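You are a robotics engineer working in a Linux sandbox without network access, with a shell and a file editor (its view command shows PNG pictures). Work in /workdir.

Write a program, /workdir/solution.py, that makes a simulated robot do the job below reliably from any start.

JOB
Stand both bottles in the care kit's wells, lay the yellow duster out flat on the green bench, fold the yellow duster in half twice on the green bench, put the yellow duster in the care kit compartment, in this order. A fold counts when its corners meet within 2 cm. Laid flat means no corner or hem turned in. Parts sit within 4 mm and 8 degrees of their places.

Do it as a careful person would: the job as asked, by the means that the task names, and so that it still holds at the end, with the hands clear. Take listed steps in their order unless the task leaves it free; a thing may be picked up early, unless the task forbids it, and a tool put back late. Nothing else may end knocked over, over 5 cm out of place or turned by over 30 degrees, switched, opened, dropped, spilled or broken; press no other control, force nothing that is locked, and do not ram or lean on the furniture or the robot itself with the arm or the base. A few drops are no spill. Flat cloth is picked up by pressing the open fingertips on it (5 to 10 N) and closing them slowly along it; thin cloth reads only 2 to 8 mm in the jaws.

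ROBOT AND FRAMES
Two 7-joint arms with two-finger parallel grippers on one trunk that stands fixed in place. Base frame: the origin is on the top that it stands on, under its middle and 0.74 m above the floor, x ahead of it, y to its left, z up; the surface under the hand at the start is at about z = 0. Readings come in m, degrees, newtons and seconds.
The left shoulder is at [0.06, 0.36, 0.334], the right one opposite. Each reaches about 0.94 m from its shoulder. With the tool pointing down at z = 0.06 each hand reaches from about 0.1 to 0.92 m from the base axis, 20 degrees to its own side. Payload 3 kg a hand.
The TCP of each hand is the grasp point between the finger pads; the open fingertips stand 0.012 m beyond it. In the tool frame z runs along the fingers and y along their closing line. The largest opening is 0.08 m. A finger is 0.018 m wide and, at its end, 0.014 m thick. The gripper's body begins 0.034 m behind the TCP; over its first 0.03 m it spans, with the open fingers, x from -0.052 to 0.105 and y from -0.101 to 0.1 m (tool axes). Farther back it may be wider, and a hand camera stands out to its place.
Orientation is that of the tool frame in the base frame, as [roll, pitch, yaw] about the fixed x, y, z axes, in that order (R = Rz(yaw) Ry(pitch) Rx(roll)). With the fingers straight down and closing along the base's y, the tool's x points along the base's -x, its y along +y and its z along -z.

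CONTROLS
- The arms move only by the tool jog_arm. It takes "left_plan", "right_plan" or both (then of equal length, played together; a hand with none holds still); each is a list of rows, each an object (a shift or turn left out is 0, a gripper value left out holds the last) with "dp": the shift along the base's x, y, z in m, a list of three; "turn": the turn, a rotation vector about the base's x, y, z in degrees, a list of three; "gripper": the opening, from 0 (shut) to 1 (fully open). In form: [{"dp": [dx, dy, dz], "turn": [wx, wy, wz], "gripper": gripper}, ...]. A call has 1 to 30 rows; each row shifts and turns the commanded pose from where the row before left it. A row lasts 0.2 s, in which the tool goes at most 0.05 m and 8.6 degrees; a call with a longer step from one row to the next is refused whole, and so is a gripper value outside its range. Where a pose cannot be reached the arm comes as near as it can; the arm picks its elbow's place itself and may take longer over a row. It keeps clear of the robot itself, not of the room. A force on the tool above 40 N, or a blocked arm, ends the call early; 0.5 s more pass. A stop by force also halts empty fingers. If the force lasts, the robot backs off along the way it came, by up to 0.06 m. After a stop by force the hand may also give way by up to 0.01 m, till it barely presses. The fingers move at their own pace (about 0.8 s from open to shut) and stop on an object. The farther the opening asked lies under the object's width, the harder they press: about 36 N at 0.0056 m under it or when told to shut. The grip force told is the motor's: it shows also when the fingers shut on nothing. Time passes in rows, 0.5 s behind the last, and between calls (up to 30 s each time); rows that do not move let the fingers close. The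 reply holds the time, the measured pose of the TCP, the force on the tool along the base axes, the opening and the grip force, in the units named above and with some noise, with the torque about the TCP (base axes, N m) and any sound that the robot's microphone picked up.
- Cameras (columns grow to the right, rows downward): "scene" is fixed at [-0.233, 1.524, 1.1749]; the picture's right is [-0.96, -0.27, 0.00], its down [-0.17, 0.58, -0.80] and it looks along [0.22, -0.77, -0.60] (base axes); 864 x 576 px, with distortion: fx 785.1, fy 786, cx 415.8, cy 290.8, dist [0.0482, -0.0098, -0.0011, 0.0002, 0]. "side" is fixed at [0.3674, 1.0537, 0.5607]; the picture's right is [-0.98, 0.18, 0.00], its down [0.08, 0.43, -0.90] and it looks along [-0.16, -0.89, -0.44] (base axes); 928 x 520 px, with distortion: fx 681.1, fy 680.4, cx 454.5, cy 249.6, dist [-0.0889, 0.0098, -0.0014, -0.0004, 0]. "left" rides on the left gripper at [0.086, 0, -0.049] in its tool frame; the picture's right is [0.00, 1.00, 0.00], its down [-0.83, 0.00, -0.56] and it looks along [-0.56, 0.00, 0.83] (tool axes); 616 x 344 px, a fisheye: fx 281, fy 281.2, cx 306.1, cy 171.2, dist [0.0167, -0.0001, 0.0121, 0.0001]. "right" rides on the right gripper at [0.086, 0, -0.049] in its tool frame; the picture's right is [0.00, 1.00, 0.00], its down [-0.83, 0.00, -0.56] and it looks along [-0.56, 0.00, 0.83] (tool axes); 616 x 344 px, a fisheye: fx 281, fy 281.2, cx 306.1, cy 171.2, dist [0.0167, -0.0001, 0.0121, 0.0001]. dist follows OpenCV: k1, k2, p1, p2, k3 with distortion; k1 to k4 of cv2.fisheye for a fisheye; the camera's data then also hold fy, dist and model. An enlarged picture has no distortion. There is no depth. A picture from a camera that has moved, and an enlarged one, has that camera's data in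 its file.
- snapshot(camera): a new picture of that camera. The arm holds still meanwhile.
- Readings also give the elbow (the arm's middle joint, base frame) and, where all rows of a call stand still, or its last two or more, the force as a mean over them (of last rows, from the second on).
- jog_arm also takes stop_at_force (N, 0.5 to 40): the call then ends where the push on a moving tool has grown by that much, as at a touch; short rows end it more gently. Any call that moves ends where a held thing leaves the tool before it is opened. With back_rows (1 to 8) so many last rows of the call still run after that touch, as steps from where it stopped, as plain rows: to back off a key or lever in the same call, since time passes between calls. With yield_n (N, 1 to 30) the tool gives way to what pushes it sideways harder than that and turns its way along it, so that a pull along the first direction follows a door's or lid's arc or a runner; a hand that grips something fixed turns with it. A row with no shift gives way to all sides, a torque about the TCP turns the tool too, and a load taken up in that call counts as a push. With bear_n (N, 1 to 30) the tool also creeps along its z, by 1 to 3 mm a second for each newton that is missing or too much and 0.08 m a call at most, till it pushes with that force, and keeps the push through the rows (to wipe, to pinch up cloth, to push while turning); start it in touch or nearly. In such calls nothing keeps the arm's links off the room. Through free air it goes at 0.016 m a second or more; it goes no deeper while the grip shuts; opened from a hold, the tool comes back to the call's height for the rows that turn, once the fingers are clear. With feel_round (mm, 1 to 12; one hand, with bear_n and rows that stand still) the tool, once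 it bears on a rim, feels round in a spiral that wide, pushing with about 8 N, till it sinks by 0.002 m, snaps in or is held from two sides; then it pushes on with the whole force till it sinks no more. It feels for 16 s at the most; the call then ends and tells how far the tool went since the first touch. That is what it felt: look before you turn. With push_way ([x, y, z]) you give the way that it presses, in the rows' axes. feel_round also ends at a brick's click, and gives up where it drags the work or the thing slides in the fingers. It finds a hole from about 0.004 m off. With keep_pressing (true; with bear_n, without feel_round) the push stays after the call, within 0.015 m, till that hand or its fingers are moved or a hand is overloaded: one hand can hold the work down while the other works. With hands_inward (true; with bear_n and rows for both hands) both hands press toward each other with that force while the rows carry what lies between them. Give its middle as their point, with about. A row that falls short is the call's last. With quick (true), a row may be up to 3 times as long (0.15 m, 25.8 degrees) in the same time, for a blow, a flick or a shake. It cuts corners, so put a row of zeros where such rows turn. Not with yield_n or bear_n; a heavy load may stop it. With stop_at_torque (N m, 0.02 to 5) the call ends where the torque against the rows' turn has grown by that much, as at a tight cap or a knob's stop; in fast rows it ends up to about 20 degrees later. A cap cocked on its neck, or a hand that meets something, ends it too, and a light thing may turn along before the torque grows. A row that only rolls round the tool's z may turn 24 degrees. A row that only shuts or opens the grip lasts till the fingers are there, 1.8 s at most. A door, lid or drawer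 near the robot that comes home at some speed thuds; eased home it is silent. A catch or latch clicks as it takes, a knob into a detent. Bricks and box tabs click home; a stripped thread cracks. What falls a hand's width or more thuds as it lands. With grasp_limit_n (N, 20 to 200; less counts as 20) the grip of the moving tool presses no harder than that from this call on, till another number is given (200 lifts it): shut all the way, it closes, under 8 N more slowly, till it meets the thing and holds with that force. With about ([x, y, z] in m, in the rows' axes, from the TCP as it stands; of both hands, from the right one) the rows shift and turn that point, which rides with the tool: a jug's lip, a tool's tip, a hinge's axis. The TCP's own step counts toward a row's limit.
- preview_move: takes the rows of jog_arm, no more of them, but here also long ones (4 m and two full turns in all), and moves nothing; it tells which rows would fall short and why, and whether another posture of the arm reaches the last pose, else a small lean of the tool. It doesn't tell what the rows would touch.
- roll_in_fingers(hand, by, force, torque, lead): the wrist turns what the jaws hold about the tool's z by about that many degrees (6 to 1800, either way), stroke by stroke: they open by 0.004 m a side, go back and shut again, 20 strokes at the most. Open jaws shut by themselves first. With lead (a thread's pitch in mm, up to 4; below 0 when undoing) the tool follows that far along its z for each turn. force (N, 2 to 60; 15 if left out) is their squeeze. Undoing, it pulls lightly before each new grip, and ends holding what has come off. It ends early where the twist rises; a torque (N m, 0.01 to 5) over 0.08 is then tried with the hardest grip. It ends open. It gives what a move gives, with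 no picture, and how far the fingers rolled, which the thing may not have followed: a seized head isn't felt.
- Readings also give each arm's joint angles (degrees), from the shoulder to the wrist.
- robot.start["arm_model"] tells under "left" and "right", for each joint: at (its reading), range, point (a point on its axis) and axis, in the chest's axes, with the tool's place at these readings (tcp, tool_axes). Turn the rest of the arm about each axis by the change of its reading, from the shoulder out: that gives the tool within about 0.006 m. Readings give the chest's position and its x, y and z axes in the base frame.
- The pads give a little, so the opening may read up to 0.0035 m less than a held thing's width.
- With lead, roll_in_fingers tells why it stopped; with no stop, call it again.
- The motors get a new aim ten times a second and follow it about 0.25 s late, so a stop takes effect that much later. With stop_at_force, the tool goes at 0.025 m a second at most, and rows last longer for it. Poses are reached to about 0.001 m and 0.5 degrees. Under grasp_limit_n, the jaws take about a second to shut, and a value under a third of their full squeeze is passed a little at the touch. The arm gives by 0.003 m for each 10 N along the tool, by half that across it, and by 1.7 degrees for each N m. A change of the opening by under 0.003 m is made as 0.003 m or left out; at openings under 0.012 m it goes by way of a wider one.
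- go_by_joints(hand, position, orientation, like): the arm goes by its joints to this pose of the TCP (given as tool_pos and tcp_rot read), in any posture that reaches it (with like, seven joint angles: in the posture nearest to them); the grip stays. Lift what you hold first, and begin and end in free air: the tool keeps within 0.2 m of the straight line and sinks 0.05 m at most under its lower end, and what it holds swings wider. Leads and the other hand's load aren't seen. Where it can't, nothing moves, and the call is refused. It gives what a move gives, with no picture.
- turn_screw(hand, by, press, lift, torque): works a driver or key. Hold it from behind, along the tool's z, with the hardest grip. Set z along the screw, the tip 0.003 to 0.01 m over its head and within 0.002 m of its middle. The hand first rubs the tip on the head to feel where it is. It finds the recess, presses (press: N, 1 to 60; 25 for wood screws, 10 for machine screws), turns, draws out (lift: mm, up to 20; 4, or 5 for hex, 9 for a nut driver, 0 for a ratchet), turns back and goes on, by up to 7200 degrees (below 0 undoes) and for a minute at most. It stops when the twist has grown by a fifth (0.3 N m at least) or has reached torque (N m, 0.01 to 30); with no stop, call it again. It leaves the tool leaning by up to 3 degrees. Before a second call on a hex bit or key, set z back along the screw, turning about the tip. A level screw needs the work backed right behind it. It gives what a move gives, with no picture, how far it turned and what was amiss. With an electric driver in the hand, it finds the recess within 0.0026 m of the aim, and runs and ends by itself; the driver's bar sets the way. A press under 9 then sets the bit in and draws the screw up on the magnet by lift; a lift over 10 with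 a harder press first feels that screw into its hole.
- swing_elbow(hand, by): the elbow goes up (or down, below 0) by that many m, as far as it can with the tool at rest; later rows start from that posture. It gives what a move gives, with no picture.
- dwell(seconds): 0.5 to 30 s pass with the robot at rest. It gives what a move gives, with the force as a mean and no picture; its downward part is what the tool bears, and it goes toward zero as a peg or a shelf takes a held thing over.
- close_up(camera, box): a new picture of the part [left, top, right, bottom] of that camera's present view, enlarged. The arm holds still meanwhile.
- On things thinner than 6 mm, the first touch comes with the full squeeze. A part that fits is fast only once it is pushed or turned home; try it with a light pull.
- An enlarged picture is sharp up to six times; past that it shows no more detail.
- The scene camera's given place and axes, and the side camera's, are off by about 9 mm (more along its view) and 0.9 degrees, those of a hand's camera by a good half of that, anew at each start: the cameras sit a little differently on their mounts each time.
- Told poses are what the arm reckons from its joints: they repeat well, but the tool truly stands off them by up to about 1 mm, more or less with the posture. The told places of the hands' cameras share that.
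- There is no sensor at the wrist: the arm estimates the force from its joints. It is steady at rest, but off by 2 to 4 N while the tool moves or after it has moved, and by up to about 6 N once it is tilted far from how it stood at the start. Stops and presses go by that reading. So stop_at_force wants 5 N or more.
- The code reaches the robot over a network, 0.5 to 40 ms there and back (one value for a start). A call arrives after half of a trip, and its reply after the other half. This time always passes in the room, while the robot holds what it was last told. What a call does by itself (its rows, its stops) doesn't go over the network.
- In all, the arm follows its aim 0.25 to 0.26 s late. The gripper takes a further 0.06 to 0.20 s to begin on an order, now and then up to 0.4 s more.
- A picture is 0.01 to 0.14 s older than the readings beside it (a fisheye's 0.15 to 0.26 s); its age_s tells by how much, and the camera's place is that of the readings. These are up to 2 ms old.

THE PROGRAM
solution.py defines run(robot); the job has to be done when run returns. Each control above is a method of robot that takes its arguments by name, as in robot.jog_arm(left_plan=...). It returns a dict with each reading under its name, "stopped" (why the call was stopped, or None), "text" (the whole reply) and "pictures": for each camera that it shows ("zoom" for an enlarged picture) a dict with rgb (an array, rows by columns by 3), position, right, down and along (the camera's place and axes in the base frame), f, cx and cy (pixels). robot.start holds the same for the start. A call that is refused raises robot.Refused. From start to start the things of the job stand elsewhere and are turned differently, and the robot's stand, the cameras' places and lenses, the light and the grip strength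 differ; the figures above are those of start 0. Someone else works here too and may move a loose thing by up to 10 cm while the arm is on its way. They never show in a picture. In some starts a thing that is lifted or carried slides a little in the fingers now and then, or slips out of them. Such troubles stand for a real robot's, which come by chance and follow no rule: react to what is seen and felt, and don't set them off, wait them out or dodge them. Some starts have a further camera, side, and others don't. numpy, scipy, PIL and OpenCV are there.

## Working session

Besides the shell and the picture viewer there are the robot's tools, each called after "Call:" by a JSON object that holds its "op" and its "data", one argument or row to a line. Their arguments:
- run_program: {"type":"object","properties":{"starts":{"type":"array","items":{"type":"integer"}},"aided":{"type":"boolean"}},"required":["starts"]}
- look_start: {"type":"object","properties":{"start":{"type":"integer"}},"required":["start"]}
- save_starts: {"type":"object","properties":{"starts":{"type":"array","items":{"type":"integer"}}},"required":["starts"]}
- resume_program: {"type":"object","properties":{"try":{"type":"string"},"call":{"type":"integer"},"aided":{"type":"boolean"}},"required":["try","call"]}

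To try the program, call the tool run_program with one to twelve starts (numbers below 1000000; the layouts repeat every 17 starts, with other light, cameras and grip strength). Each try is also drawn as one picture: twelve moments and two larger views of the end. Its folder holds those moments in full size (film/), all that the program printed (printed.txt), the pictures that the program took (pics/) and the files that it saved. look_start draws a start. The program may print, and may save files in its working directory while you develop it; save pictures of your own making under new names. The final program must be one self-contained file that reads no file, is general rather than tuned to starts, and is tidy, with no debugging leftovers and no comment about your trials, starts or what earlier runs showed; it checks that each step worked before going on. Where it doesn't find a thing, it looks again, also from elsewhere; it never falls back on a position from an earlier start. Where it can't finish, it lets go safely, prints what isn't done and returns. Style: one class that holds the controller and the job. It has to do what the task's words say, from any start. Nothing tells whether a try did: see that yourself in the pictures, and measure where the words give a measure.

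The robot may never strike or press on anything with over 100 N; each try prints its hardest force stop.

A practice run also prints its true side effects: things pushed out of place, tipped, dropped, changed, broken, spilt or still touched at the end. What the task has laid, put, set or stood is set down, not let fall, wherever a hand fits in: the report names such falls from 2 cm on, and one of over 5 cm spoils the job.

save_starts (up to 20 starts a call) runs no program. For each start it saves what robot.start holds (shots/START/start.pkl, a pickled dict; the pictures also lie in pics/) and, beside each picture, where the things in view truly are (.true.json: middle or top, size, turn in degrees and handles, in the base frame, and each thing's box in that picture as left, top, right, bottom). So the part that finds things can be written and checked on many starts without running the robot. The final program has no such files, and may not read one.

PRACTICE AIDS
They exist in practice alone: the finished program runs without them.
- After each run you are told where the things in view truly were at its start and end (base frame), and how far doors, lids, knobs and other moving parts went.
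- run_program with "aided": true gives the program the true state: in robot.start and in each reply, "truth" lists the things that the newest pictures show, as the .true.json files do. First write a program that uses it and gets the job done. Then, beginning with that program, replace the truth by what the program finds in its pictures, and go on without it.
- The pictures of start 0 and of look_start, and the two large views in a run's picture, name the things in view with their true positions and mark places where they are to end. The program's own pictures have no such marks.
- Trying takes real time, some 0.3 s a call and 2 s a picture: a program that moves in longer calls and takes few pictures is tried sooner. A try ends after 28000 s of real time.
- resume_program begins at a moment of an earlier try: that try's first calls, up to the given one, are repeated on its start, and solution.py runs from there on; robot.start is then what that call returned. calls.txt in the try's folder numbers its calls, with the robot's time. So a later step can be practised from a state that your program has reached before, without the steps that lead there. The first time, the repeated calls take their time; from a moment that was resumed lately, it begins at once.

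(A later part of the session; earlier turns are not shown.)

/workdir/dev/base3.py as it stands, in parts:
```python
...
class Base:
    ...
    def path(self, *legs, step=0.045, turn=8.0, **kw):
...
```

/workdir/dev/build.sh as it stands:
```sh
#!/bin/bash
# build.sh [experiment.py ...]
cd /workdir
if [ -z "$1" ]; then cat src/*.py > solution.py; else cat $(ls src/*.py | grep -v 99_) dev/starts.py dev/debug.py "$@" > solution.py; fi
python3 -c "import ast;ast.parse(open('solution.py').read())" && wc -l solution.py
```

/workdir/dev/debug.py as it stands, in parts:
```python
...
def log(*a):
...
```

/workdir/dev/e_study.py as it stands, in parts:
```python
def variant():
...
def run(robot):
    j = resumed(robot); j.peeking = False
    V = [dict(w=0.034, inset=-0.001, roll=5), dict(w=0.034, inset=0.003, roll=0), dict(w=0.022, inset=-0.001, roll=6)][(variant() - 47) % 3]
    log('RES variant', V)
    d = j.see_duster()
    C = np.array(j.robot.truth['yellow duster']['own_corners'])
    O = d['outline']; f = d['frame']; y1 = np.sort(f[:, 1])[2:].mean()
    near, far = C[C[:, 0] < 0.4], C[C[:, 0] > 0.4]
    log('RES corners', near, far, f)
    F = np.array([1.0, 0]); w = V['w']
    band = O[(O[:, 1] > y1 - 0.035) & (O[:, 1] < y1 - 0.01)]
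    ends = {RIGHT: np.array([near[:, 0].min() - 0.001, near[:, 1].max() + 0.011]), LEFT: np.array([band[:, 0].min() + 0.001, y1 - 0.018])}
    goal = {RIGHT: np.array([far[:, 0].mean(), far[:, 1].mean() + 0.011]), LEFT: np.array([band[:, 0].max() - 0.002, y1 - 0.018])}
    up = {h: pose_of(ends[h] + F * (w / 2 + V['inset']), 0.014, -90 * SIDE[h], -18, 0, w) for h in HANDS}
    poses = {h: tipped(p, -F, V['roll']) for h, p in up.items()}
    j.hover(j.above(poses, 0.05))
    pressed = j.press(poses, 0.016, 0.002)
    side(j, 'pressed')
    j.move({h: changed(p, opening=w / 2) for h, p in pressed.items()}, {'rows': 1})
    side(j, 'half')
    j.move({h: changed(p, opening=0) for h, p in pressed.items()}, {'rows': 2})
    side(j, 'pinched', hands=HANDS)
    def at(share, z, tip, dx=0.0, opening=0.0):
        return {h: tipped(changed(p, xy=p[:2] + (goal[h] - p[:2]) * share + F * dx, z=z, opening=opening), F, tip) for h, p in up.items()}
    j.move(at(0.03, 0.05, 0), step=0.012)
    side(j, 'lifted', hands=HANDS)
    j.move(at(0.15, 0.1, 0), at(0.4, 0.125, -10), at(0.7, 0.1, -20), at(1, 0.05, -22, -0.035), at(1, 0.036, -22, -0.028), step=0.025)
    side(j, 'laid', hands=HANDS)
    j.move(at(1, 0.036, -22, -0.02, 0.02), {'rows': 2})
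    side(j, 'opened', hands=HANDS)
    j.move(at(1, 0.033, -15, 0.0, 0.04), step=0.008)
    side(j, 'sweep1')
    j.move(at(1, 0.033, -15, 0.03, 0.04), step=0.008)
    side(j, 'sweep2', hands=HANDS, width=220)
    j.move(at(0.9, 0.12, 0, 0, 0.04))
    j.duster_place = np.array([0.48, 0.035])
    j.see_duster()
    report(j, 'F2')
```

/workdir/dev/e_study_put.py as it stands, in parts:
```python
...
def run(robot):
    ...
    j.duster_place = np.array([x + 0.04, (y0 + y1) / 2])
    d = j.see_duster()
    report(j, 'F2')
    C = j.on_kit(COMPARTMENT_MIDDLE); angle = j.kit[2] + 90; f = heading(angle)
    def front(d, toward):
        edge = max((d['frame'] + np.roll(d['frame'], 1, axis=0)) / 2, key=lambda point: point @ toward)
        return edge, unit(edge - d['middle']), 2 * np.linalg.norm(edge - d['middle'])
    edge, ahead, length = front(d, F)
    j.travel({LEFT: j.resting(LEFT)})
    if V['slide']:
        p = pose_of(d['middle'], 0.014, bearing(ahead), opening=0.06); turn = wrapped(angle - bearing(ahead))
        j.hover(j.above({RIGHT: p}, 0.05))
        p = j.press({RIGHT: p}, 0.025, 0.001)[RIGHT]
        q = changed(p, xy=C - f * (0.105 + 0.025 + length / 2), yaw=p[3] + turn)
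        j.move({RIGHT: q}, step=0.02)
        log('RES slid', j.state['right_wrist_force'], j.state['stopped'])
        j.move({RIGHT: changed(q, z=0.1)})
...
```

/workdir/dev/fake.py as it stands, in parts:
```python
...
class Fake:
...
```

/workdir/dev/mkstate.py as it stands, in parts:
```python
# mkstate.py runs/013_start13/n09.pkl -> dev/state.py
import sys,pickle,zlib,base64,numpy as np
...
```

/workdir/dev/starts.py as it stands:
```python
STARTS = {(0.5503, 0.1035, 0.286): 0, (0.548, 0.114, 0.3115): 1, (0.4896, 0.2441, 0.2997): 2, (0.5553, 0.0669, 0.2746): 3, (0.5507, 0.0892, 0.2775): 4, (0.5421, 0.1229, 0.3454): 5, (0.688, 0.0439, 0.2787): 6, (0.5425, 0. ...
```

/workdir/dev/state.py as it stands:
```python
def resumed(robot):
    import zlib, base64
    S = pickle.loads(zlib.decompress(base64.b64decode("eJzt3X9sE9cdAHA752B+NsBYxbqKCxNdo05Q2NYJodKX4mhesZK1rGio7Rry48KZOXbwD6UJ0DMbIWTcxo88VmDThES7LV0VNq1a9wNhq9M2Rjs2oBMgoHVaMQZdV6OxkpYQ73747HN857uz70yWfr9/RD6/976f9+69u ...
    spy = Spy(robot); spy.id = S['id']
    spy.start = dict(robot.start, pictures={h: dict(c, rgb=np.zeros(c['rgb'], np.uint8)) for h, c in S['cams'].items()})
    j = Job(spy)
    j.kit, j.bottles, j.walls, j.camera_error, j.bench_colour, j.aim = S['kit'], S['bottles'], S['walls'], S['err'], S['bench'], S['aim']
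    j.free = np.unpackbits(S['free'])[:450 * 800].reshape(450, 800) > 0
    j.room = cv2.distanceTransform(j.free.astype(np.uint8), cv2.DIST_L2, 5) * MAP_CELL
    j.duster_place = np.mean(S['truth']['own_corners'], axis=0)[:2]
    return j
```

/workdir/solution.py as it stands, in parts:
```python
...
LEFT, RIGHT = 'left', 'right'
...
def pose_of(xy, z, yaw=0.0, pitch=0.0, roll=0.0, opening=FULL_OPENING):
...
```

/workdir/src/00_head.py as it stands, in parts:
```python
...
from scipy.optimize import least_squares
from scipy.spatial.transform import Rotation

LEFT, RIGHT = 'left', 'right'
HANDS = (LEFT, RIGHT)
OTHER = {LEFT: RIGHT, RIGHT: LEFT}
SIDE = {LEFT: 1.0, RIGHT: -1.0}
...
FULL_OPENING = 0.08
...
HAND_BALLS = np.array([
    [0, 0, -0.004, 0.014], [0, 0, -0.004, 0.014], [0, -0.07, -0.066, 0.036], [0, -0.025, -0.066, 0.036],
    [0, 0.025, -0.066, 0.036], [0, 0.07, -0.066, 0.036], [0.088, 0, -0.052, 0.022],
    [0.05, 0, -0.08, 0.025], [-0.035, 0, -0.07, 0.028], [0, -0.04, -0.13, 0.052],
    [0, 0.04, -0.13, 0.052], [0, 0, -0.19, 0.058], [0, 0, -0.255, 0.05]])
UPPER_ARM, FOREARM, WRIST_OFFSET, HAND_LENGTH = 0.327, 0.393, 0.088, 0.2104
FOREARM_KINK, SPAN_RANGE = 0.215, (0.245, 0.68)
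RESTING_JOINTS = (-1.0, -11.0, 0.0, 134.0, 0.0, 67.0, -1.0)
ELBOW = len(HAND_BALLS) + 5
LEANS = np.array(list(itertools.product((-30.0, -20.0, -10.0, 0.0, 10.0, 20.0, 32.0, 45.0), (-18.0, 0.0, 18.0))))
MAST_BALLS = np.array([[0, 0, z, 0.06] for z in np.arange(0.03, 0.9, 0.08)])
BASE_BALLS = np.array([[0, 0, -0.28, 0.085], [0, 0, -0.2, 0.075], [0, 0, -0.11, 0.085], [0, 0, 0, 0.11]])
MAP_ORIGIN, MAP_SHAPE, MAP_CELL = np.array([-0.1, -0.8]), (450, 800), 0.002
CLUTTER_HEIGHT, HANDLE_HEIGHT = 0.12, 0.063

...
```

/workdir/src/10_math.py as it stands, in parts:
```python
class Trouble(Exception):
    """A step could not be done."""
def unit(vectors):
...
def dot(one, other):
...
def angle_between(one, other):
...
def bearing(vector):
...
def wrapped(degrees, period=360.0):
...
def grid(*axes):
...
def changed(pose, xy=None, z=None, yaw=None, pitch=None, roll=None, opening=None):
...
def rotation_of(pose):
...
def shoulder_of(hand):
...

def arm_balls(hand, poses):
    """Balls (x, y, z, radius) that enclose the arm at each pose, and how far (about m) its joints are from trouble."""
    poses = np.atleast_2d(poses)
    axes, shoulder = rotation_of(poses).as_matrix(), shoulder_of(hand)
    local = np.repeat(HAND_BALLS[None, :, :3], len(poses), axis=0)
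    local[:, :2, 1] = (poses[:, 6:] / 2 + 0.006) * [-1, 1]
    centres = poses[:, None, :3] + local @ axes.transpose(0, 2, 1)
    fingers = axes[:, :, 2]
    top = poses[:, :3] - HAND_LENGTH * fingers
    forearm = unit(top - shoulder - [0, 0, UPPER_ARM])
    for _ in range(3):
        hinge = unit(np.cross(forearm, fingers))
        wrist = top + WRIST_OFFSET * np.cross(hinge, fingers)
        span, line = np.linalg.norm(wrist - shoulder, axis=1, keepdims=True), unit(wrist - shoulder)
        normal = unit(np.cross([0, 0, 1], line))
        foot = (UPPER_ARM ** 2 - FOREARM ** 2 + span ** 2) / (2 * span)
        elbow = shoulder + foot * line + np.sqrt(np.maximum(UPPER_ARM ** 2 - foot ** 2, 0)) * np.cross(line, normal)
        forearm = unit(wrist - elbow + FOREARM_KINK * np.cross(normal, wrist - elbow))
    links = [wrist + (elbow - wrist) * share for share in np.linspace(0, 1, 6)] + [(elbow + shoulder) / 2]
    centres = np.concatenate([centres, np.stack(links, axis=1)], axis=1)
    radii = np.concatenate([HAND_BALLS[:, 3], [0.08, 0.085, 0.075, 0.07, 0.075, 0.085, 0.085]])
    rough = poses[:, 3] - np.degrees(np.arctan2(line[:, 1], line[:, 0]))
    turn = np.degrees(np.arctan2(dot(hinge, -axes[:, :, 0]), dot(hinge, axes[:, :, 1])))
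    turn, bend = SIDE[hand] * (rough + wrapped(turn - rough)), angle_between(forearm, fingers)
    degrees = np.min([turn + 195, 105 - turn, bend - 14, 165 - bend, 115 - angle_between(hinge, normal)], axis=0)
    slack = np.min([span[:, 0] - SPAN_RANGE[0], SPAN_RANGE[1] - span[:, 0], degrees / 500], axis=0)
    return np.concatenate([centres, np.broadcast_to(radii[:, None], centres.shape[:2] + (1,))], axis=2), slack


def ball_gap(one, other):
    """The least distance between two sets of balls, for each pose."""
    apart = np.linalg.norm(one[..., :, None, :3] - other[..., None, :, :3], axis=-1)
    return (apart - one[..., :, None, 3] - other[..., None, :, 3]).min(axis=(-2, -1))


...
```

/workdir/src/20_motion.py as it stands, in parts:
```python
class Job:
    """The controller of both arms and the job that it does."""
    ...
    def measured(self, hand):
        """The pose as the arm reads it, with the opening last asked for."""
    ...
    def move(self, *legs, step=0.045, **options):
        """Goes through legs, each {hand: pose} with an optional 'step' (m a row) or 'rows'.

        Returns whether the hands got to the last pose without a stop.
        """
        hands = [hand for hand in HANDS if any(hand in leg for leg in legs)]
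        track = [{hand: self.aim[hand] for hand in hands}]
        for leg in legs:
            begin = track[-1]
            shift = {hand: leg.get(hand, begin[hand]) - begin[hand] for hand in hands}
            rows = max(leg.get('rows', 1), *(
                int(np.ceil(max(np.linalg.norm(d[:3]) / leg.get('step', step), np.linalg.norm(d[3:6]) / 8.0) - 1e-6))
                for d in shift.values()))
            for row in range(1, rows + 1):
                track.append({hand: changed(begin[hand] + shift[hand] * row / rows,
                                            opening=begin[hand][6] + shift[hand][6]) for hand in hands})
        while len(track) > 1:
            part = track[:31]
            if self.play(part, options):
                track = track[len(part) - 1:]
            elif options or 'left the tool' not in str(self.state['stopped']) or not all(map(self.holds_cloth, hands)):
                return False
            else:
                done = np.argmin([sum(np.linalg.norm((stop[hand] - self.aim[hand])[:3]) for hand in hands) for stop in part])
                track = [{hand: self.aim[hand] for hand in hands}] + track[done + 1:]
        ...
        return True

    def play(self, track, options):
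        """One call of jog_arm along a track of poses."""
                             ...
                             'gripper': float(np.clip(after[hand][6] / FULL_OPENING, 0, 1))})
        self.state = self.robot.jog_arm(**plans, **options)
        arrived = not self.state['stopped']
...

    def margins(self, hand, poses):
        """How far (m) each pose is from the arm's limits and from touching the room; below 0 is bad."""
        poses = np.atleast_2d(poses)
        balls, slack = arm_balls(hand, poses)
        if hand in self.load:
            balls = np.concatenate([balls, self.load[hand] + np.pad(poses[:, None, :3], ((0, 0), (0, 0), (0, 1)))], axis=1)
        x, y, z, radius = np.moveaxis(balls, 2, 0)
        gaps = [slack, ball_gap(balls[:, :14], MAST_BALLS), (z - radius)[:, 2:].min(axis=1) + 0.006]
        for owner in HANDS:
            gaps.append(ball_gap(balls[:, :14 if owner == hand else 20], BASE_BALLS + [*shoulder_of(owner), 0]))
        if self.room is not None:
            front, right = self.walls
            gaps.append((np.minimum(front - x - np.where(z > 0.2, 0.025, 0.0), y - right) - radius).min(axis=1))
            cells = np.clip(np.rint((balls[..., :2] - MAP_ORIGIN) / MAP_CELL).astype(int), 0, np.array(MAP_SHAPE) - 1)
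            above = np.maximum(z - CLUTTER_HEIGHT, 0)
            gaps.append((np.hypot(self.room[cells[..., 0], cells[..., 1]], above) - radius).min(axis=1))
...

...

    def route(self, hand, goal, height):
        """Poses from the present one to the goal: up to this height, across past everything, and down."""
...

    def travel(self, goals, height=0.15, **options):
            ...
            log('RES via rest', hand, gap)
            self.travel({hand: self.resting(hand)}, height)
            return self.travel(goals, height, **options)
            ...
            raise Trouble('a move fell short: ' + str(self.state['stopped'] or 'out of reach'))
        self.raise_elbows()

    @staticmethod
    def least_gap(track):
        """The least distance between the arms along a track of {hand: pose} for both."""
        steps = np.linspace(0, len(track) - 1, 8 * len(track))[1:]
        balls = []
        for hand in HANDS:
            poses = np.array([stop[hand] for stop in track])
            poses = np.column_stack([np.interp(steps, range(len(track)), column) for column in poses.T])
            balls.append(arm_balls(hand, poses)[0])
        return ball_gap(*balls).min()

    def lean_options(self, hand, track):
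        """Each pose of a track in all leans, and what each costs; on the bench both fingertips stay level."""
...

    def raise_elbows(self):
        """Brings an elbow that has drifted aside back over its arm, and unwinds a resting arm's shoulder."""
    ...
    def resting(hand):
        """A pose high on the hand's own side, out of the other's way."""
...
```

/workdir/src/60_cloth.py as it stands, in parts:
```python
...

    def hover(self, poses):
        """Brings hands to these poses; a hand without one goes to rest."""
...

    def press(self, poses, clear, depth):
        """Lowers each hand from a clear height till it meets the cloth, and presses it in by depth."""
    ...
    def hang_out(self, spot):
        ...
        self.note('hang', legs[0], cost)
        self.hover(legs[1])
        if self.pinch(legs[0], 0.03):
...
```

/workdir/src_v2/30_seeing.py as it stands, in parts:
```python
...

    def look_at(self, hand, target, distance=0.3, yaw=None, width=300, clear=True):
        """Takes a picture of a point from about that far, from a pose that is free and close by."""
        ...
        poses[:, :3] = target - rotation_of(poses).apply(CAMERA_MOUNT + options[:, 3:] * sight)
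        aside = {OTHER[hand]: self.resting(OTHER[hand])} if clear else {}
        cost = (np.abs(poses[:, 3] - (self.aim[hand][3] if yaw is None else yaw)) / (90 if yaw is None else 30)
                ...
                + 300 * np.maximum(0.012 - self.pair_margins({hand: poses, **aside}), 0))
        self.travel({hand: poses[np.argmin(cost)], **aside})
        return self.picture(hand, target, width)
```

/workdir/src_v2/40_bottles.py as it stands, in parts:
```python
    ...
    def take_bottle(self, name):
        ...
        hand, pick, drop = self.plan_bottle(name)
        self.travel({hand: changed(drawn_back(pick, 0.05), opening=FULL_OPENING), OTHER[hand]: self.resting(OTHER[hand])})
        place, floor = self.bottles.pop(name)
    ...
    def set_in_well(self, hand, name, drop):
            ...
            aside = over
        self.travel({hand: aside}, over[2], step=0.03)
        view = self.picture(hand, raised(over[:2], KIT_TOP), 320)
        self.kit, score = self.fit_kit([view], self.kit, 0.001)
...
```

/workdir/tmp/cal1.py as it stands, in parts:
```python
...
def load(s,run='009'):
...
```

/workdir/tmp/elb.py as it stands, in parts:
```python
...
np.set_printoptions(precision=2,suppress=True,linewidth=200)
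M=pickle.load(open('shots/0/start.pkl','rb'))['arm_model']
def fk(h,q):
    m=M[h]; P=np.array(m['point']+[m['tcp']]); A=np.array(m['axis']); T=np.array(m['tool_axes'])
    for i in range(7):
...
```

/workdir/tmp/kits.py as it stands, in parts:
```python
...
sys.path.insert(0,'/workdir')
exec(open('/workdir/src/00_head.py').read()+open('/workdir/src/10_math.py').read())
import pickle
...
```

```bash
cd /workdir; rm -rf src_v3; cp -r src src_v3; python3 - <<'EOF'
import re
p='src/10_math.py'; s=open(p).read()
old=s[s.index('def arm_balls'):s.index('def ball_gap')]
new='''def enclosing_balls(hand, places, axes, openings, wrist, elbow):
    """Balls (x, y, z, radius) that enclose an arm in each of several postures."""
    local = np.repeat(HAND_BALLS[None, :, :3], len(places), axis=0)
    local[:, :2, 1] = np.outer(openings / 2 + 0.006, [-1, 1])
    links = [wrist + (elbow - wrist) * share for share in np.linspace(0, 1, 6)] + [(elbow + shoulder_of(hand)) / 2]
    centres = np.concatenate([places[:, None] + local @ axes.transpose(0, 2, 1), np.stack(links, axis=1)], axis=1)
    radii = np.concatenate([HAND_BALLS[:, 3], LINK_RADII])
    return np.concatenate([centres, np.broadcast_to(radii[:, None], centres.shape[:2] + (1,))], axis=2)


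def arm_balls(hand, poses):
    """The arm's balls at each pose with the elbow up, and how far (about m) its joints are from trouble."""
    poses = np.atleast_2d(poses)
    axes, shoulder = rotation_of(poses).as_matrix(), shoulder_of(hand)
    fingers = axes[:, :, 2]
    top = poses[:, :3] - HAND_LENGTH * fingers
    forearm = unit(top - shoulder - [0, 0, UPPER_ARM])
    for _ in range(3):
        hinge = unit(np.cross(forearm, fingers))
        wrist = top + WRIST_OFFSET * np.cross(hinge, fingers)
        span, line = np.linalg.norm(wrist - shoulder, axis=1, keepdims=True), unit(wrist - shoulder)
        normal = unit(np.cross([0, 0, 1], line))
        foot = (UPPER_ARM ** 2 - FOREARM ** 2 + span ** 2) / (2 * span)
        elbow = shoulder + foot * line + np.sqrt(np.maximum(UPPER_ARM ** 2 - foot ** 2, 0)) * np.cross(line, normal)
        forearm = unit(wrist - elbow + FOREARM_KINK * np.cross(normal, wrist - elbow))
    rough = poses[:, 3] - np.degrees(np.arctan2(line[:, 1], line[:, 0]))
    turn = np.degrees(np.arctan2(dot(hinge, -axes[:, :, 0]), dot(hinge, axes[:, :, 1])))
    turn, bend = SIDE[hand] * (rough + wrapped(turn - rough)), angle_between(forearm, fingers)
    degrees = np.min([turn + 195, 105 - turn, bend - 14, 165 - bend, 115 - angle_between(hinge, normal)], axis=0)
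    slack = np.min([span[:, 0] - SPAN_RANGE[0], SPAN_RANGE[1] - span[:, 0], degrees / 500], axis=0)
    return enclosing_balls(hand, poses[:, :3], axes, poses[:, 6], wrist, elbow), slack


'''
s=s.replace(old,new); open(p,'w').write(s)

p='src/00_head.py'; s=open(p).read()
s=s.replace('''RESTING_JOINTS = (-1.0, -11.0, 0.0, 134.0, 0.0, 67.0, -1.0)
''','''LINK_RADII = (0.08, 0.085, 0.075, 0.07, 0.075, 0.085, 0.085)
JOINT_LIMITS = ((-160, -95, -60, 10, -130, 5, -204), (160, 95, 60, 171, 130, 175, 115))
''').replace('from scipy.spatial.transform','from scipy.sparse.csgraph import dijkstra\nfrom scipy.spatial.transform')
open(p,'w').write(s)

p='src/20_motion.py'; s=open(p).read()
old=s[s.index('    def margins'):s.index('        if self.room is not None:\n            front')]
new='''    def margins(self, hand, poses):
        """How far (m) each pose is from the arm's limits and from touching the room; below 0 is bad."""
        poses = np.atleast_2d(poses)
        balls, slack = arm_balls(hand, poses)
        if hand in self.load:
            balls = np.concatenate([balls, self.load[hand] + np.pad(poses[:, None, :3], ((0, 0), (0, 0), (0, 1)))], axis=1)
        return np.minimum(slack, self.clearance(hand, balls))

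    def clearance(self, hand, balls):
        """How far each set of an arm's balls is from the robot's trunk, the walls and the things on the bench."""
        x, y, z, radius = np.moveaxis(balls, 2, 0)
        gaps = [ball_gap(balls[:, :14], MAST_BALLS), (z - radius)[:, 2:].min(axis=1) + 0.006]
        for owner in HANDS:
            gaps.append(ball_gap(balls[:, :14 if owner == hand else 20], BASE_BALLS + [*shoulder_of(owner), 0]))
'''
s=s.replace(old,new)
old=s[s.index('    def route'):s.index('    def lean_options')]
new='''    def carry(self, hand, goal):
        """Takes a loaded hand to the goal: up to the goal's height, and across past everything."""
        first = changed(self.aim[hand], z=max(self.aim[hand][2], goal[2]))
        middle = (first + goal) / 2
        vias = np.array([changed(middle, xy=middle[:2] + shift) for shift in grid(*[np.arange(-3, 4) * 0.05] * 2)])
        share = np.linspace(0, 1, 9)[1:, None, None]
        samples = np.concatenate([first + (vias - first) * share, vias + (goal - vias) * share[:-1]])
        ends = min(0.008, *self.margins(hand, [first, goal]))
        lack = np.maximum(ends - self.margins(hand, samples.reshape(-1, 7)).reshape(-1, len(vias)).min(axis=0), 0)
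        length = sum(np.linalg.norm((vias - end)[:, :2], axis=1) for end in (first, goal))
        return self.move({hand: first}, {hand: vias[np.argmin(length + 100 * lack)]}, {hand: goal}, step=0.03)

    def arm_at(self, hand, joints):
        """The TCP, the tool's axes, the wrist and the elbow at each row of joint angles."""
        start = self.robot.start
        model, joints = start['arm_model'][hand], np.atleast_2d(joints)
        tips = model['tcp'] + np.vstack([np.zeros(3), model['tool_axes']])
        points = np.tile([model['point'][3], model['point'][5], *tips], (len(joints), 1, 1))
        for index in reversed(range(7)):
            turn = Rotation.from_rotvec(np.outer(model['at'][index] - joints[:, index], unit(model['axis'][index])), degrees=True)
            beyond, pivot = slice((index > 2) + (index > 4), None), model['point'][index]
            points[:, beyond] = (points[:, beyond] - pivot) @ turn.as_matrix() + pivot
        points += start['chest position']
        return points[:, 2], (points[:, 3:] - points[:, 2:3]).transpose(0, 2, 1), points[:, 1], points[:, 0]

    def joints_for(self, hand, pose):
        """The joint angles that reach a pose with the elbow up, or None."""
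        axes, direction = rotation_of(pose).as_matrix(), bearing(pose[:3] - shoulder_of(hand))

        def misfit(joints):
            places, turns, _, _ = self.arm_at(hand, joints)
            return np.concatenate([places[0] - pose[:3], 0.2 * (turns[0] - axes).ravel(), joints[2:3] * 1e-4])

        guess = [-SIDE[hand] * direction, 10, 0, 110, 0, 60, SIDE[hand] * (pose[3] - direction)]
        fit = least_squares(misfit, np.clip(guess, *JOINT_LIMITS), bounds=JOINT_LIMITS, max_nfev=40)
        return fit.x if np.abs(fit.fun[:12]).max() < 0.002 else None

    def stations(self, hand, goal):
        """(pose, joint angles) by which an arm may pass, from where it is to a goal; None if that is out of reach."""
        here = self.aim[hand]
        poses = [self.resting(hand)] + [changed(pose, z=max(pose[2] + 0.06, 0.24)) for pose in (here, goal)]
        poses += [changed((here + goal) / 2, z=0.3, pitch=0, roll=0), changed(self.resting(hand), yaw=goal[3], pitch=0), goal]
        stations = [(here, np.array(self.state[hand + '_joint angles']))]
        stations += [(pose, self.joints_for(hand, pose)) for pose in poses]
        return None if stations[-1][1] is None else [station for station in stations if station[1] is not None]

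    def swing_costs(self, hand, stations):
        """For each pair of stations: the arm's balls on the way by the joints, and what that way costs."""
        joints = np.array([station[1] for station in stations])
        shifts = joints[None] - joints[:, None]
        samples = joints[:, None, None] + shifts[:, :, None] * np.linspace(0, 1, 15)[:, None]
        places, axes, wrist, elbow = self.arm_at(hand, samples.reshape(-1, 7))
        balls = enclosing_balls(hand, places, axes, np.full(len(places), FULL_OPENING), wrist, elbow)
        gaps = np.minimum(self.clearance(hand, balls), places[:, 2] - 0.06).reshape(samples.shape[:3])
        lack = np.maximum(np.minimum(0.012, gaps[..., [0, -1]].min(axis=2) - 0.002) - gaps.min(axis=2), 0)
        span = np.abs(shifts).max(axis=2)
        costs = np.where(span < 4, 0.01, 1 + span / 60) + 1000 * (lack + np.maximum(-gaps[..., -1], 0))
        return balls.reshape(*samples.shape[:3], -1, 4), costs

    def swings(self, goals, barred):
        """The (hand, pose, joint angles) by which the arms get to their goals, one move after another."""
        stations = {hand: self.stations(hand, goals[hand]) for hand in HANDS}
        if None in stations.values():
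            raise Trouble('a pose is out of reach')
        ways = {hand: self.swing_costs(hand, stations[hand]) for hand in HANDS}
        counts = [len(stations[hand]) for hand in HANDS]
        graph = np.zeros(counts * 2)
        for hand, parked in itertools.product(HANDS, range(max(counts))):
            if parked < len(stations[OTHER[hand]]):
                gaps = ball_gap(ways[hand][0], ways[OTHER[hand]][0][parked, parked, 0])
                costs = ways[hand][1] + 300 * np.maximum(0.012 - gaps[..., 1:].min(axis=2), 0)
                for number, (pose, _) in enumerate(stations[hand]):
                    costs[0, number] += 50 * any(np.allclose(pose, other) for other in barred[hand])
                costs[1:, 0] = 0
                graph[np.s_[:, parked, :, parked] if hand == LEFT else np.s_[parked, :, parked, :]] += costs
        previous = dijkstra(graph.reshape(np.prod(counts), -1), indices=0, return_predecessors=True)[1]
        node, moves = len(previous) - 1, []
        while node > 0:
            after, node = divmod(node, counts[1]), previous[node]
            which = int(after[0] == node // counts[1])
            moves.insert(0, (HANDS[which], *stations[HANDS[which]][after[which]]))
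        return moves

    def travel(self, goals):
        """Takes empty hands to their goals through free air; a hand without a goal goes to rest."""
        goals = {hand: goals.get(hand, self.resting(hand)) for hand in HANDS}
        tops = {hand: changed(goal, z=max(goal[2], TRAVEL_HEIGHT)) for hand, goal in goals.items()}
        barred = {hand: [] for hand in HANDS}
        for _ in range(5):
            self.move({hand: changed(pose, z=TRAVEL_HEIGHT) for hand, pose in self.aim.items() if pose[2] < TRAVEL_HEIGHT - 0.005})
            for hand, pose, joints in self.swings(tops, barred):
                if not self.swing(hand, pose, joints):
                    barred[hand].append(pose)
                    break
            else:
                changes = {hand: goal for hand, goal in goals.items() if not np.allclose(goal, self.aim[hand], atol=1e-4)}
                if self.move(changes):
                    return
        raise Trouble('a hand does not get to its place')

    def swing(self, hand, pose, joints):
        """Moves an arm by its joints, unless it is nearly there. Returns whether it arrived."""
        if np.abs(joints - self.state[hand + '_joint angles']).max() < 4:
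            return True
        try:
            self.state = self.robot.go_by_joints(hand=hand, position=pose[:3].tolist(), like=joints.tolist(),
                                                 orientation=rotation_of(pose).as_euler('xyz', degrees=True).tolist())
        except self.robot.Refused as refusal:
            log('RES refused', refusal, hand, pose, joints, self.state[hand + '_joint angles'])
            return False
        self.aim[hand] = changed(pose, opening=self.aim[hand][6])
        log('   swing', hand, pose, joints, self.state[hand + '_joint angles'], self.measured(hand) - pose, self.state['stopped'])
        if self.state['stopped']:
            self.aim[hand] = self.measured(hand)
        return not self.state['stopped']

    def reachable(self, legs):
        """Whether the robot expects to get through these legs from where it is."""
        plans = {hand + '_plan': self.rows_along([self.aim[hand]] + [leg[hand] for leg in legs]) for hand in legs[0]}
        text = self.robot.preview_move(**plans)['text']
        if 'fall short' in text: log('RES preview', text)
        return 'fall short' not in text

'''
s=s.replace(old,new)
old=s[s.index('    def raise_elbows'):s.index('    @staticmethod\n    def resting')]
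s=s.replace(old,'')
old=s[s.index('    def play'):s.index('        self.state = self.robot.jog_arm')]
new='''    @staticmethod
    def rows_along(poses):
        """The rows of a plan that leads from each pose to the next."""
        return [{'dp': (after - before)[:3].tolist(),
                 'turn': (rotation_of(after) * rotation_of(before).inv()).as_rotvec(degrees=True).tolist(),
                 'gripper': float(np.clip(after[6] / FULL_OPENING, 0, 1))} for before, after in zip(poses, poses[1:])]

    def play(self, track, options):
        """One call of jog_arm along a track of poses."""
        plans = {hand + '_plan': self.rows_along([stop[hand] for stop in track]) for hand in track[0]}
'''
s=s.replace(old,new)
s=s.replace('''        hands = [hand for hand in HANDS if any(hand in leg for leg in legs)]
''','''        hands = [hand for hand in HANDS if any(hand in leg for leg in legs)]
        if not hands:
            return True
''')
open(p,'w').write(s)
s=open('src/00_head.py').read().replace("CLUTTER_HEIGHT, HANDLE_HEIGHT = 0.12, 0.063","CLUTTER_HEIGHT, HANDLE_HEIGHT, TRAVEL_HEIGHT = 0.12, 0.063, 0.1"); open('src/00_head.py','w').write(s)

p='src/60_cloth.py'; s=open(p).read()
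old=s[s.index('    def hover'):s.index('    def press')]
s=s.replace(old,'').replace('self.hover(','self.travel(').replace("            self.raise_elbows()\n","")
open(p,'w').write(s)
p='src/30_seeing.py'; s=open(p).read()
s=s.replace("self.travel({hand: poses[np.argmin(cost)], **aside})","self.travel({hand: poses[np.argmin(cost)]})").replace("width=300, clear=True):","width=300):").replace(" if clear else {}","")
open(p,'w').write(s)
p='src/40_bottles.py'; s=open(p).read()
s=s.replace("opening=FULL_OPENING), OTHER[hand]: self.resting(OTHER[hand])})","opening=FULL_OPENING)})").replace("        self.travel({hand: aside}, over[2], step=0.03)\n","        if not self.carry(hand, aside):\n            raise Trouble('the ' + name + ' did not get to its well')\n")
open(p,'w').write(s)
s=open('src/70_fold.py').read().replace('self.hover(','self.travel('); open('src/70_fold.py','w').write(s)
s=open('dev/e_study.py').read().replace('j.hover(','j.travel('); open('dev/e_study.py','w').write(s)
import pickle
st=pickle.load(open('shots/0/start.pkl','rb'))
s=open('dev/mkstate.py').read(); print(s)
s=open('dev/state.py').read()
s=s.replace("    j = Job(spy)","    spy.start['arm_model'] = "+repr(st['arm_model'])+"\n    j = Job(spy)")
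open('dev/state.py','w').write(s)
import numpy as np
for n in (3,7):
    st=pickle.load(open(f'shots/{n}/start.pkl','rb')); print(st['arm_model']['left']['tool_axes'], st['left_tcp_rot'], st['chest position'])
EOF
```

```text
# mkstate.py runs/013_start13/n09.pkl -> dev/state.py
import sys,pickle,zlib,base64,numpy as np
f=sys.argv[1]; d=pickle.load(open(f,'rb')); sid=int(f.split('start')[1].split('/')[0])
st=pickle.load(open(f'/workdir/shots/{sid}/start.pkl','rb'))
cams={h:{k:(v if k!='rgb' else v.shape) for k,v in st['pictures'][h].items()} for h in ('left','right')}
S=dict(kit=d['kit'],bottles=d['bottles'],walls=d['walls'],free=np.packbits(d['room']>0),err=d['err'],bench=d['bench'],aim=d['aim'],cams=cams,id=sid,truth=d['truth'])
b=base64.b64encode(zlib.compress(pickle.dumps(S))).decode()
open('/workdir/dev/state.py','w').write(f'''
def resumed(robot):
    import zlib, base64
    S = pickle.loads(zlib.decompress(base64.b64decode("{b}")))
    spy = Spy(robot); spy.id = S['id']
    spy.start = dict(robot.start, pictures={{h: dict(c, rgb=np.zeros(c['rgb'], np.uint8)) for h, c in S['cams'].items()}})
    j = Job(spy)
    j.kit, j.bottles, j.walls, j.camera_error, j.bench_colour, j.aim = S['kit'], S['bottles'], S['walls'], S['err'], S['bench'], S['aim']
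    j.free = np.unpackbits(S['free'])[:450 * 800].reshape(450, 800) > 0
    j.room = cv2.distanceTransform(j.free.astype(np.uint8), cv2.DIST_L2, 5) * MAP_CELL
    j.duster_place = np.mean(S['truth']['own_corners'], axis=0)[:2]
    return j
''')
print('call',d['call'],len(b))

[[-1.0, 0.0016, 0.0007], [0.0016, 1.0, 0.0005], [-0.0007, 0.0005, -1.0]] [-180.0, 0.0, 179.9] [0.0, -0.0, 0.334]
[[-1.0, -0.0003, 0.0007], [-0.0003, 1.0, 0.0003], [-0.0007, 0.0003, -1.0]] [180.0, 0.0, -180.0] [-0.0, -0.0002, 0.334]
```

```bash
cd /workdir; sed -i "s|    j = Job(spy)|    spy.start['arm_model'] = {st['arm_model']!r}\n    j = Job(spy)|" dev/mkstate.py; dev/build.sh dev/state.py dev/e_study.py; cat > tmp/t1.py <<'EOF'
import pickle,time,os,numpy as np
os.chdir('/workdir/tmp')
exec(open('/workdir/solution.py').read())
import sys; sys.path.insert(0,'/workdir/dev')
from fake import Fake
st=pickle.load(open('/workdir/shots/13/start.pkl','rb'))
j=resumed(Fake(st))
print(j.arm_at(RIGHT,[81.0,-53.4,-58.0,145.3,-45.4,73.1,-1.5]))
print(j.arm_at(LEFT,[13.1, -16.7, 38.1, 149.0, 10.5, 45.1, -10.3]))
for h in HANDS: j.aim[h]=j.measured(h)
for goals in ({LEFT:pose_of((0.255,0.097),0.1,-90,-18),RIGHT:pose_of((0.255,-0.028),0.1,90,-18)},
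              {LEFT:j.resting(LEFT),RIGHT:pose_of((0.5,0.2),0.1,0,10)},
              {LEFT:pose_of((0.3,0.0),0.1,0,10),RIGHT:pose_of((0.55,0.0),0.1,-180,10)}):
    t=time.time()
    for m in j.swings(goals,{h:[] for h in HANDS}): print(m)
    print(time.time()-t)
EOF
python3 tmp/t1.py
```

```text
1584 solution.py
(array([[ 0.444, -0.257,  0.316]]), array([[[-0.603, -0.796,  0.038],
        [-0.796,  0.604,  0.027],
        [-0.044, -0.014, -0.999]]]), array([[ 0.381, -0.331,  0.519]]), array([[ 0.093, -0.596,  0.557]]))
(array([[0.332, 0.039, 0.235]]), array([[[-0.605,  0.796,  0.034],
        [ 0.796,  0.604,  0.036],
        [ 0.008,  0.048, -0.999]]]), array([[0.26 , 0.091, 0.441]]), array([[0.02 , 0.317, 0.655]]))
('left', array([  0.255,   0.097,   0.1  , -90.   , -18.   ,   0.   ,   0.08 ]), array([  63.797,   -2.067,    0.   ,  165.593,   88.357,    7.85 , -113.422]))
('right', array([  0.255,  -0.028,   0.1  ,  90.   , -18.   ,   0.   ,   0.08 ]), array([  69.06 ,    4.611,    0.   ,  157.503,   81.03 ,    6.424, -100.964]))
0.28571462631225586
('left', array([ 0.5 ,  0.37,  0.3 ,  0.  , 10.  ,  0.  ,  0.08]), array([ -1.21 , -10.627,  -0.   , 133.714,  -0.23 ,  66.923,  -1.1  ]))
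('right', array([ 0.5 ,  0.2 ,  0.1 ,  0.  , 10.  ,  0.  ,  0.08]), array([50.165, 48.69 ,  0.   , 78.409,  8.888, 59.647, 45.22 ]))
0.27214741706848145Traceback (most recent call last):
  File "/workdir/tmp/t1.py", line 15, in <module>
    for m in j.swings(goals,{h:[] for h in HANDS}): print(m)
             ~~~~~~~~^^^^^^^^^^^^^^^^^^^^^^^^^^^^^
  File "<string>", line 455, in swings
Trouble: a pose is out of reach
```

```bash
cd /workdir; python3 - <<'EOF'
s=open('dev/e_study.py').read()
s=s.replace("(variant() - 47)","(variant() - 48)")
s=s.replace("near, far = C[C[:, 0] < 0.4], C[C[:, 0] > 0.4]","far, near = C[C[:, 0] < 0.4], C[C[:, 0] > 0.4]")
s=s.replace("F = np.array([1.0, 0])","F = np.array([-1.0, 0])")
s=s.replace("near[:, 0].min() - 0.001","near[:, 0].max() + 0.001").replace("np.array([band[:, 0].min() + 0.001, y1 - 0.018])}","np.array([band[:, 0].max() - 0.001, y1 - 0.018])}").replace("np.array([band[:, 0].max() - 0.002, y1 - 0.018])}","np.array([band[:, 0].min() + 0.002, y1 - 0.018])}")
s=s.replace("[0.48, 0.035]","[0.33, 0.035]")
s=s.replace("at(0.4, 0.125, -10), at(0.7, 0.1, -20)","at(0.4, 0.125, -15), at(0.7, 0.1, -22)")
open('dev/e_study.py','w').write(s)
EOF
dev/build.sh dev/state.py dev/e_study.py
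```

```text
1584 solution.py
```

Call:
{"op": "resume_program", "data": {
  "try": "022_start13",
  "call": 202,
  "aided": true
}}

```text
start 13: the program crashed; ended at 363 s after 9 calls; force stops 0; side effects: none; picture: runs/048_start13/film.png
truly, at the start (base frame, m): wooden care kit middle [0.302, -0.543, 0.015], turned -167.0 degrees; white polish bottle middle [0.425, -0.246, 0.057], turned 151.0 degrees; yellow oil bottle middle [0.258, -0.317, 0.049], turned -66.0 degrees; yellow duster middle [0.426, 0.201, 0.023], its own corners [[0.376, 0.192, 0.001], [0.466, 0.11, 0.001], [0.397, 0.157, 0.022], [0.382, 0.324, 0.001]], 18% lying open; green bench top [0.338, -0.09, 0.0], turned 90.0 degrees; care kit compartment top [0.333, -0.536, 0.005], turned -167.0 degrees; hand brush middle [0.67, -0.11, 0.039], turned -86.0 degrees; small enamel tin middle [0.675, 0.3, 0.036], turned -120.0 degrees; wood stain tin middle [0.66, 0.41, 0.059], turned -80.0 degrees
truly, at the end (base frame, m): wooden care kit middle [0.304, -0.544, 0.015], turned -167.0 degrees; white polish bottle middle [0.217, -0.612, 0.062], turned 151.0 degrees; yellow oil bottle middle [0.196, -0.52, 0.054], turned -76.0 degrees; yellow duster middle [0.4, 0.032, 0.002], its own corners [[0.56, -0.038, 0.001], [0.242, -0.039, 0.001], [0.241, -0.042, 0.005], [0.556, -0.043, 0.001]], 52% lying open; green bench top [0.338, -0.09, 0.0], turned 90.0 degrees; care kit compartment top [0.335, -0.537, 0.005], turned -167.0 degrees; small enamel tin middle [0.675, 0.3, 0.036], turned -120.0 degrees; hand brush middle [0.67, -0.11, 0.039], turned -86.0 degrees; wood stain tin middle [0.66, 0.41, 0.059], turned -80.0 degrees
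Traceback (most recent call last):
  File "solution.py", line 1562, in run
    j.travel(j.above(poses, 0.05))
    ~~~~~~~~^^^^^^^^^^^^^^^^^^^^^^
  File "solution.py", line 490, in travel
    raise Trouble('a hand does not get to its place')
<run_path>.Trouble: a hand does not get to its place
```

```bash
cd /workdir; python3 dev/lg.py 'runs/048_start*' 'RES|!!|swing|go_by|touch' 260; python3 dev/mont.py 5 390 'runs/048_start13/[gn]*.jpg'
```

```text
=== 048_start13
RES variant {'w': 0.034, 'inset': -0.001, 'roll': 5}
 #1 go_by_joints rt=2 t=355.4
 swing right [ 0.5 -0.37 0.3 0. 10. 0. 0.08] [ -1.223 -10.638 0. 133.719 -0.225 66.916 -1.111] [-0.8, -10.6, -0.5, 133.8, -0.4, 66.7, -1.3] [ 0. -0. -0.001 0.2 0. 0. 0. ] None
 #2 go_by_joints rt=4 t=357.3
 swing left [ 0.44 -0.04 0.378 0. 26. 0. 0.08 ] [40.277 11.502 0. 95.408 16.492 93.37 38.292] [39.5, 11.4, 0.9, 95.6, 16.4, 93.1, 38.3] [-0. -0. -0. -0.054 0. 0.186 0. ] None
RES corners [[ 0.56 -0.038 0.001]
 #4 go_by_joints rt=10 t=361.7
 swing left [ 0.542 0.097 0.1 -89.208 -17.954 5.083 0.034] [ 26.528 22.135 0. 127.507 36.495 31.823 -94.213] [23.8, 22.2, 2.7, 127.6, 34.9, 31.4, -93.2] [ 0. -0. 0. -0.028 0.029 0.043 0.046] None
RES refused it found no way there; nothing moved right [ 0.545 -0.027 0.1 89.208 -17.954 -5.083 0.034] [ 32.512 26.366 0. 120.832 35.211 31.954 -86.694] [-0.7, -10.6, -0.5, 133.8, -0.4, 66.7, -1.2]
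RES refused it found no way there; nothing moved right [ 0.545 -0.027 0.1 89.208 -17.954 -5.083 0.034] [ 32.512 26.366 0. 120.832 35.211 31.954 -86.694] [-0.7, -10.6, -0.5, 133.8, -0.4, 66.7, -1.2]
RES refused it found no way there; nothing moved right [ 0.545 -0.027 0.1 89.208 -17.954 -5.083 0.034] [ 32.512 26.366 0. 120.832 35.211 31.954 -86.694] [-0.7, -10.6, -0.5, 133.8, -0.4, 66.7, -1.2]
RES refused it found no way there; nothing moved right [ 0.545 -0.027 0.1 89.208 -17.954 -5.083 0.034] [ 32.512 26.366 0. 120.832 35.211 31.954 -86.694] [-0.7, -10.6, -0.5, 133.8, -0.4, 66.7, -1.2]
RES refused it found no way there; nothing moved right [ 0.545 -0.027 0.1 89.208 -17.954 -5.083 0.034] [ 32.512 26.366 0. 120.832 35.211 31.954 -86.694] [-0.7, -10.6, -0.5, 133.8, -0.4, 66.7, -1.2]Traceback (most recent call last):
  File "/workdir/dev/mont.py", line 22, in <module>
    mont([f for g in a[2:] for f in sorted(glob.glob(g))], cols=cols, w=w, h=w)
    ~~~~^^^^^^^^^^^^^^^^^^^^^^^^^^^^^^^^^^^^^^^^^^^^^^^^^^^^^^^^^^^^^^^^^^^^^^^
  File "/workdir/dev/mont.py", line 18, in mont
    cv2.imwrite(out, np.vstack(rows))
                     ~~~~~~~~~^^^^^^
    return _nx.concatenate(arrs, 0, dtype=dtype, casting=casting)
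           ~~~~~~~~~~~~~~~^^^^^^^^^^^^^^^^^^^^^^^^^^^^^^^^^^^^^^^
ValueError: need at least one array to concatenate
```

View /workdir/tmp/a.png

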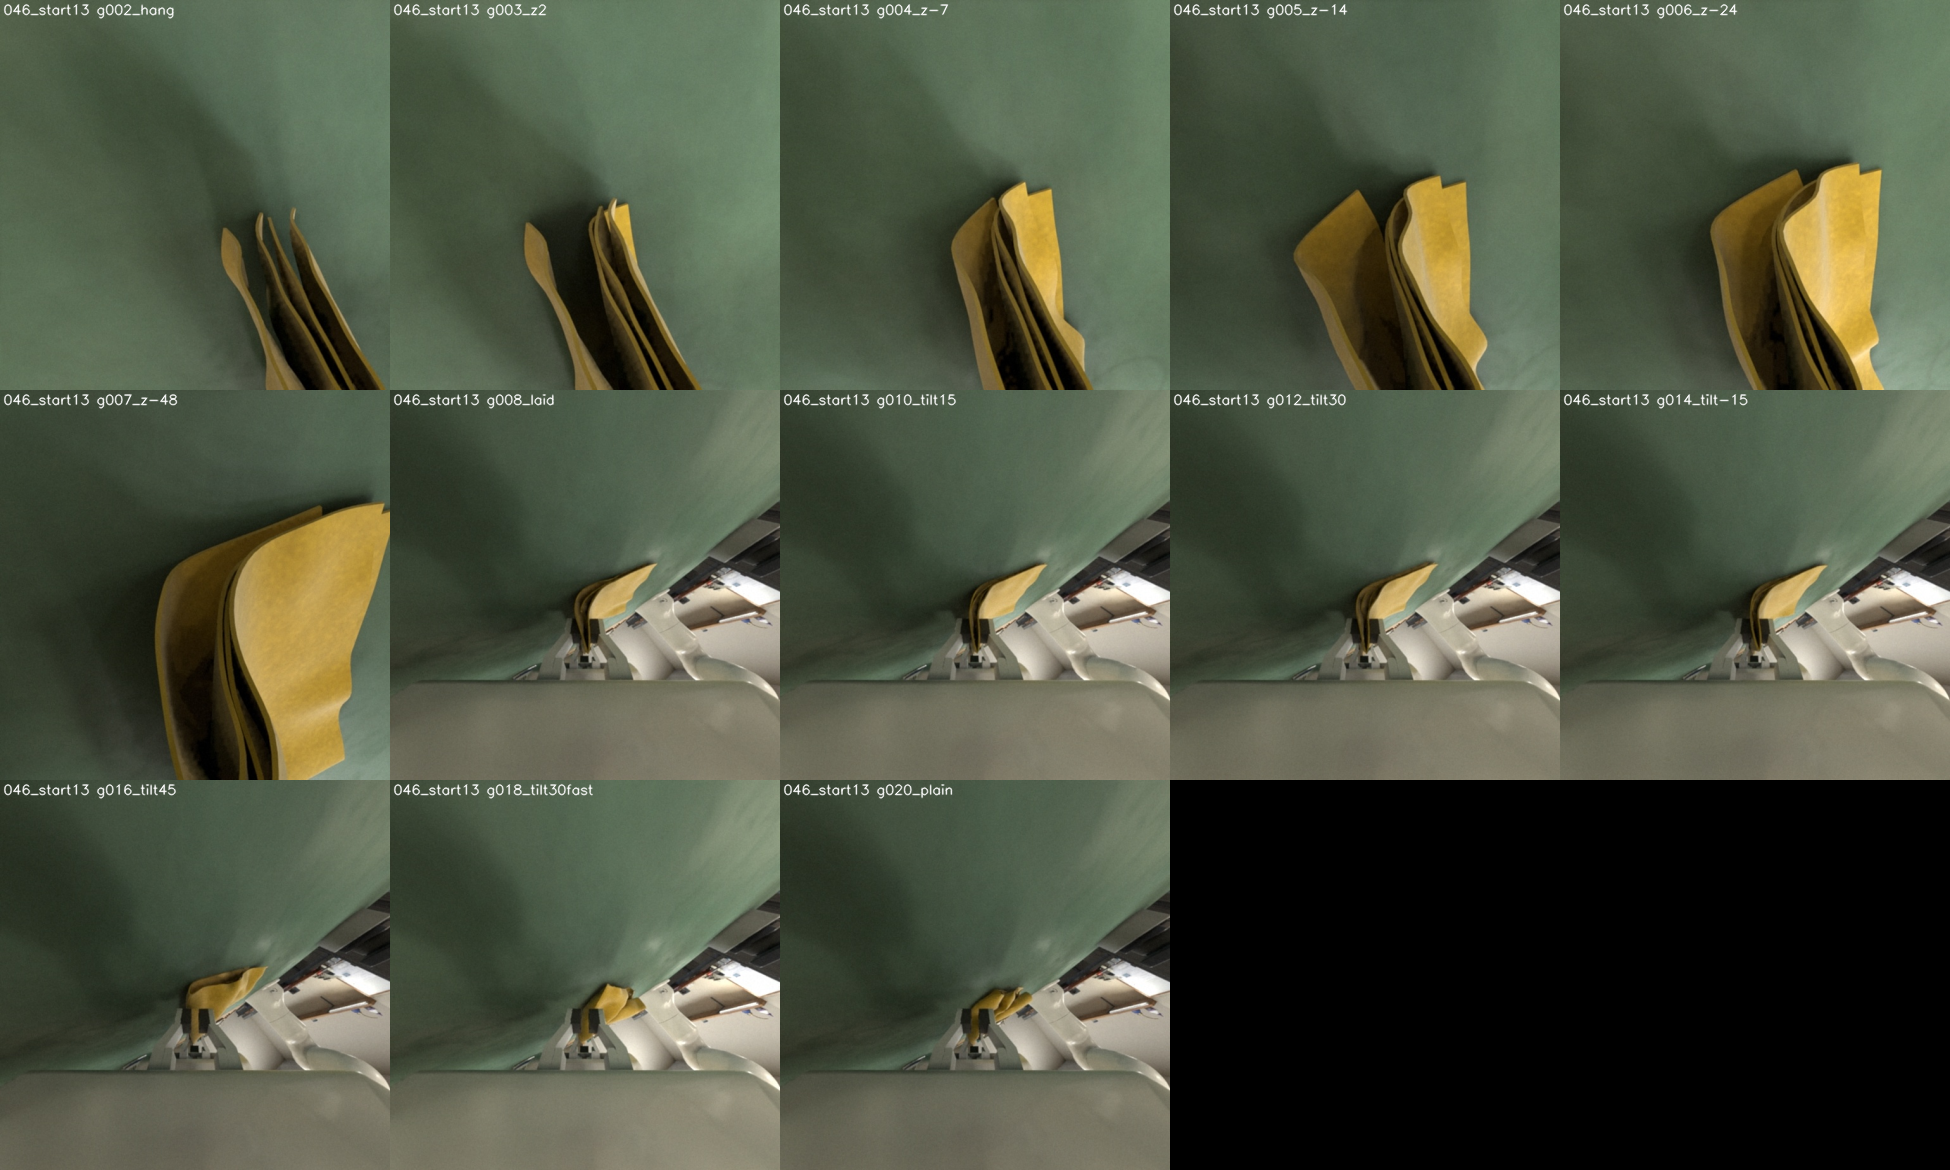

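```bash
cd /workdir; cat > dev/e_tmp.py <<'EOF'
def run(robot):
    j = resumed(robot)
    for L, R in ((pose_of((0.542, 0.097), 0.1, -90, -18), pose_of((0.545, -0.027), 0.1, 90, -18)), (pose_of((0.3, 0.05), 0.1, 0, 0), pose_of((0.3, -0.17), 0.1, 0, 0)), (pose_of((0.5, 0.0), 0.1, 0, 20), pose_of((0.28, 0.0), 0.1, 180, 0))):
        j.travel({LEFT: L})
        for shift in (0, 0.015, 0.03, 0.05, 0.08, 0.12):
            p = changed(R, xy=R[:2] - [0, shift])
            q = j.joints_for(RIGHT, p)
            if q is None: log('RES none'); continue
            gap = ball_gap(arm_balls(LEFT, L)[0], arm_balls(RIGHT, p)[0])[0]
            ok = j.swing(RIGHT, p, q)
            log('RES try', shift, round(gap, 3), ok)
            if ok: break
        # how near does a jog get?
        u = unit(L[:2] - j.aim[RIGHT][:2])
        legs = [{RIGHT: changed(j.aim[RIGHT], xy=j.aim[RIGHT][:2] + u * k * 0.005)} for k in range(1, 30)]
        log('RES gaps', np.array([ball_gap(arm_balls(LEFT, L)[0], arm_balls(RIGHT, l[RIGHT])[0])[0] for l in legs]))
        j.reachable(legs)
        j.travel({})
EOF
dev/build.sh dev/state.py dev/e_tmp.py
```

```text
1546 solution.py
```

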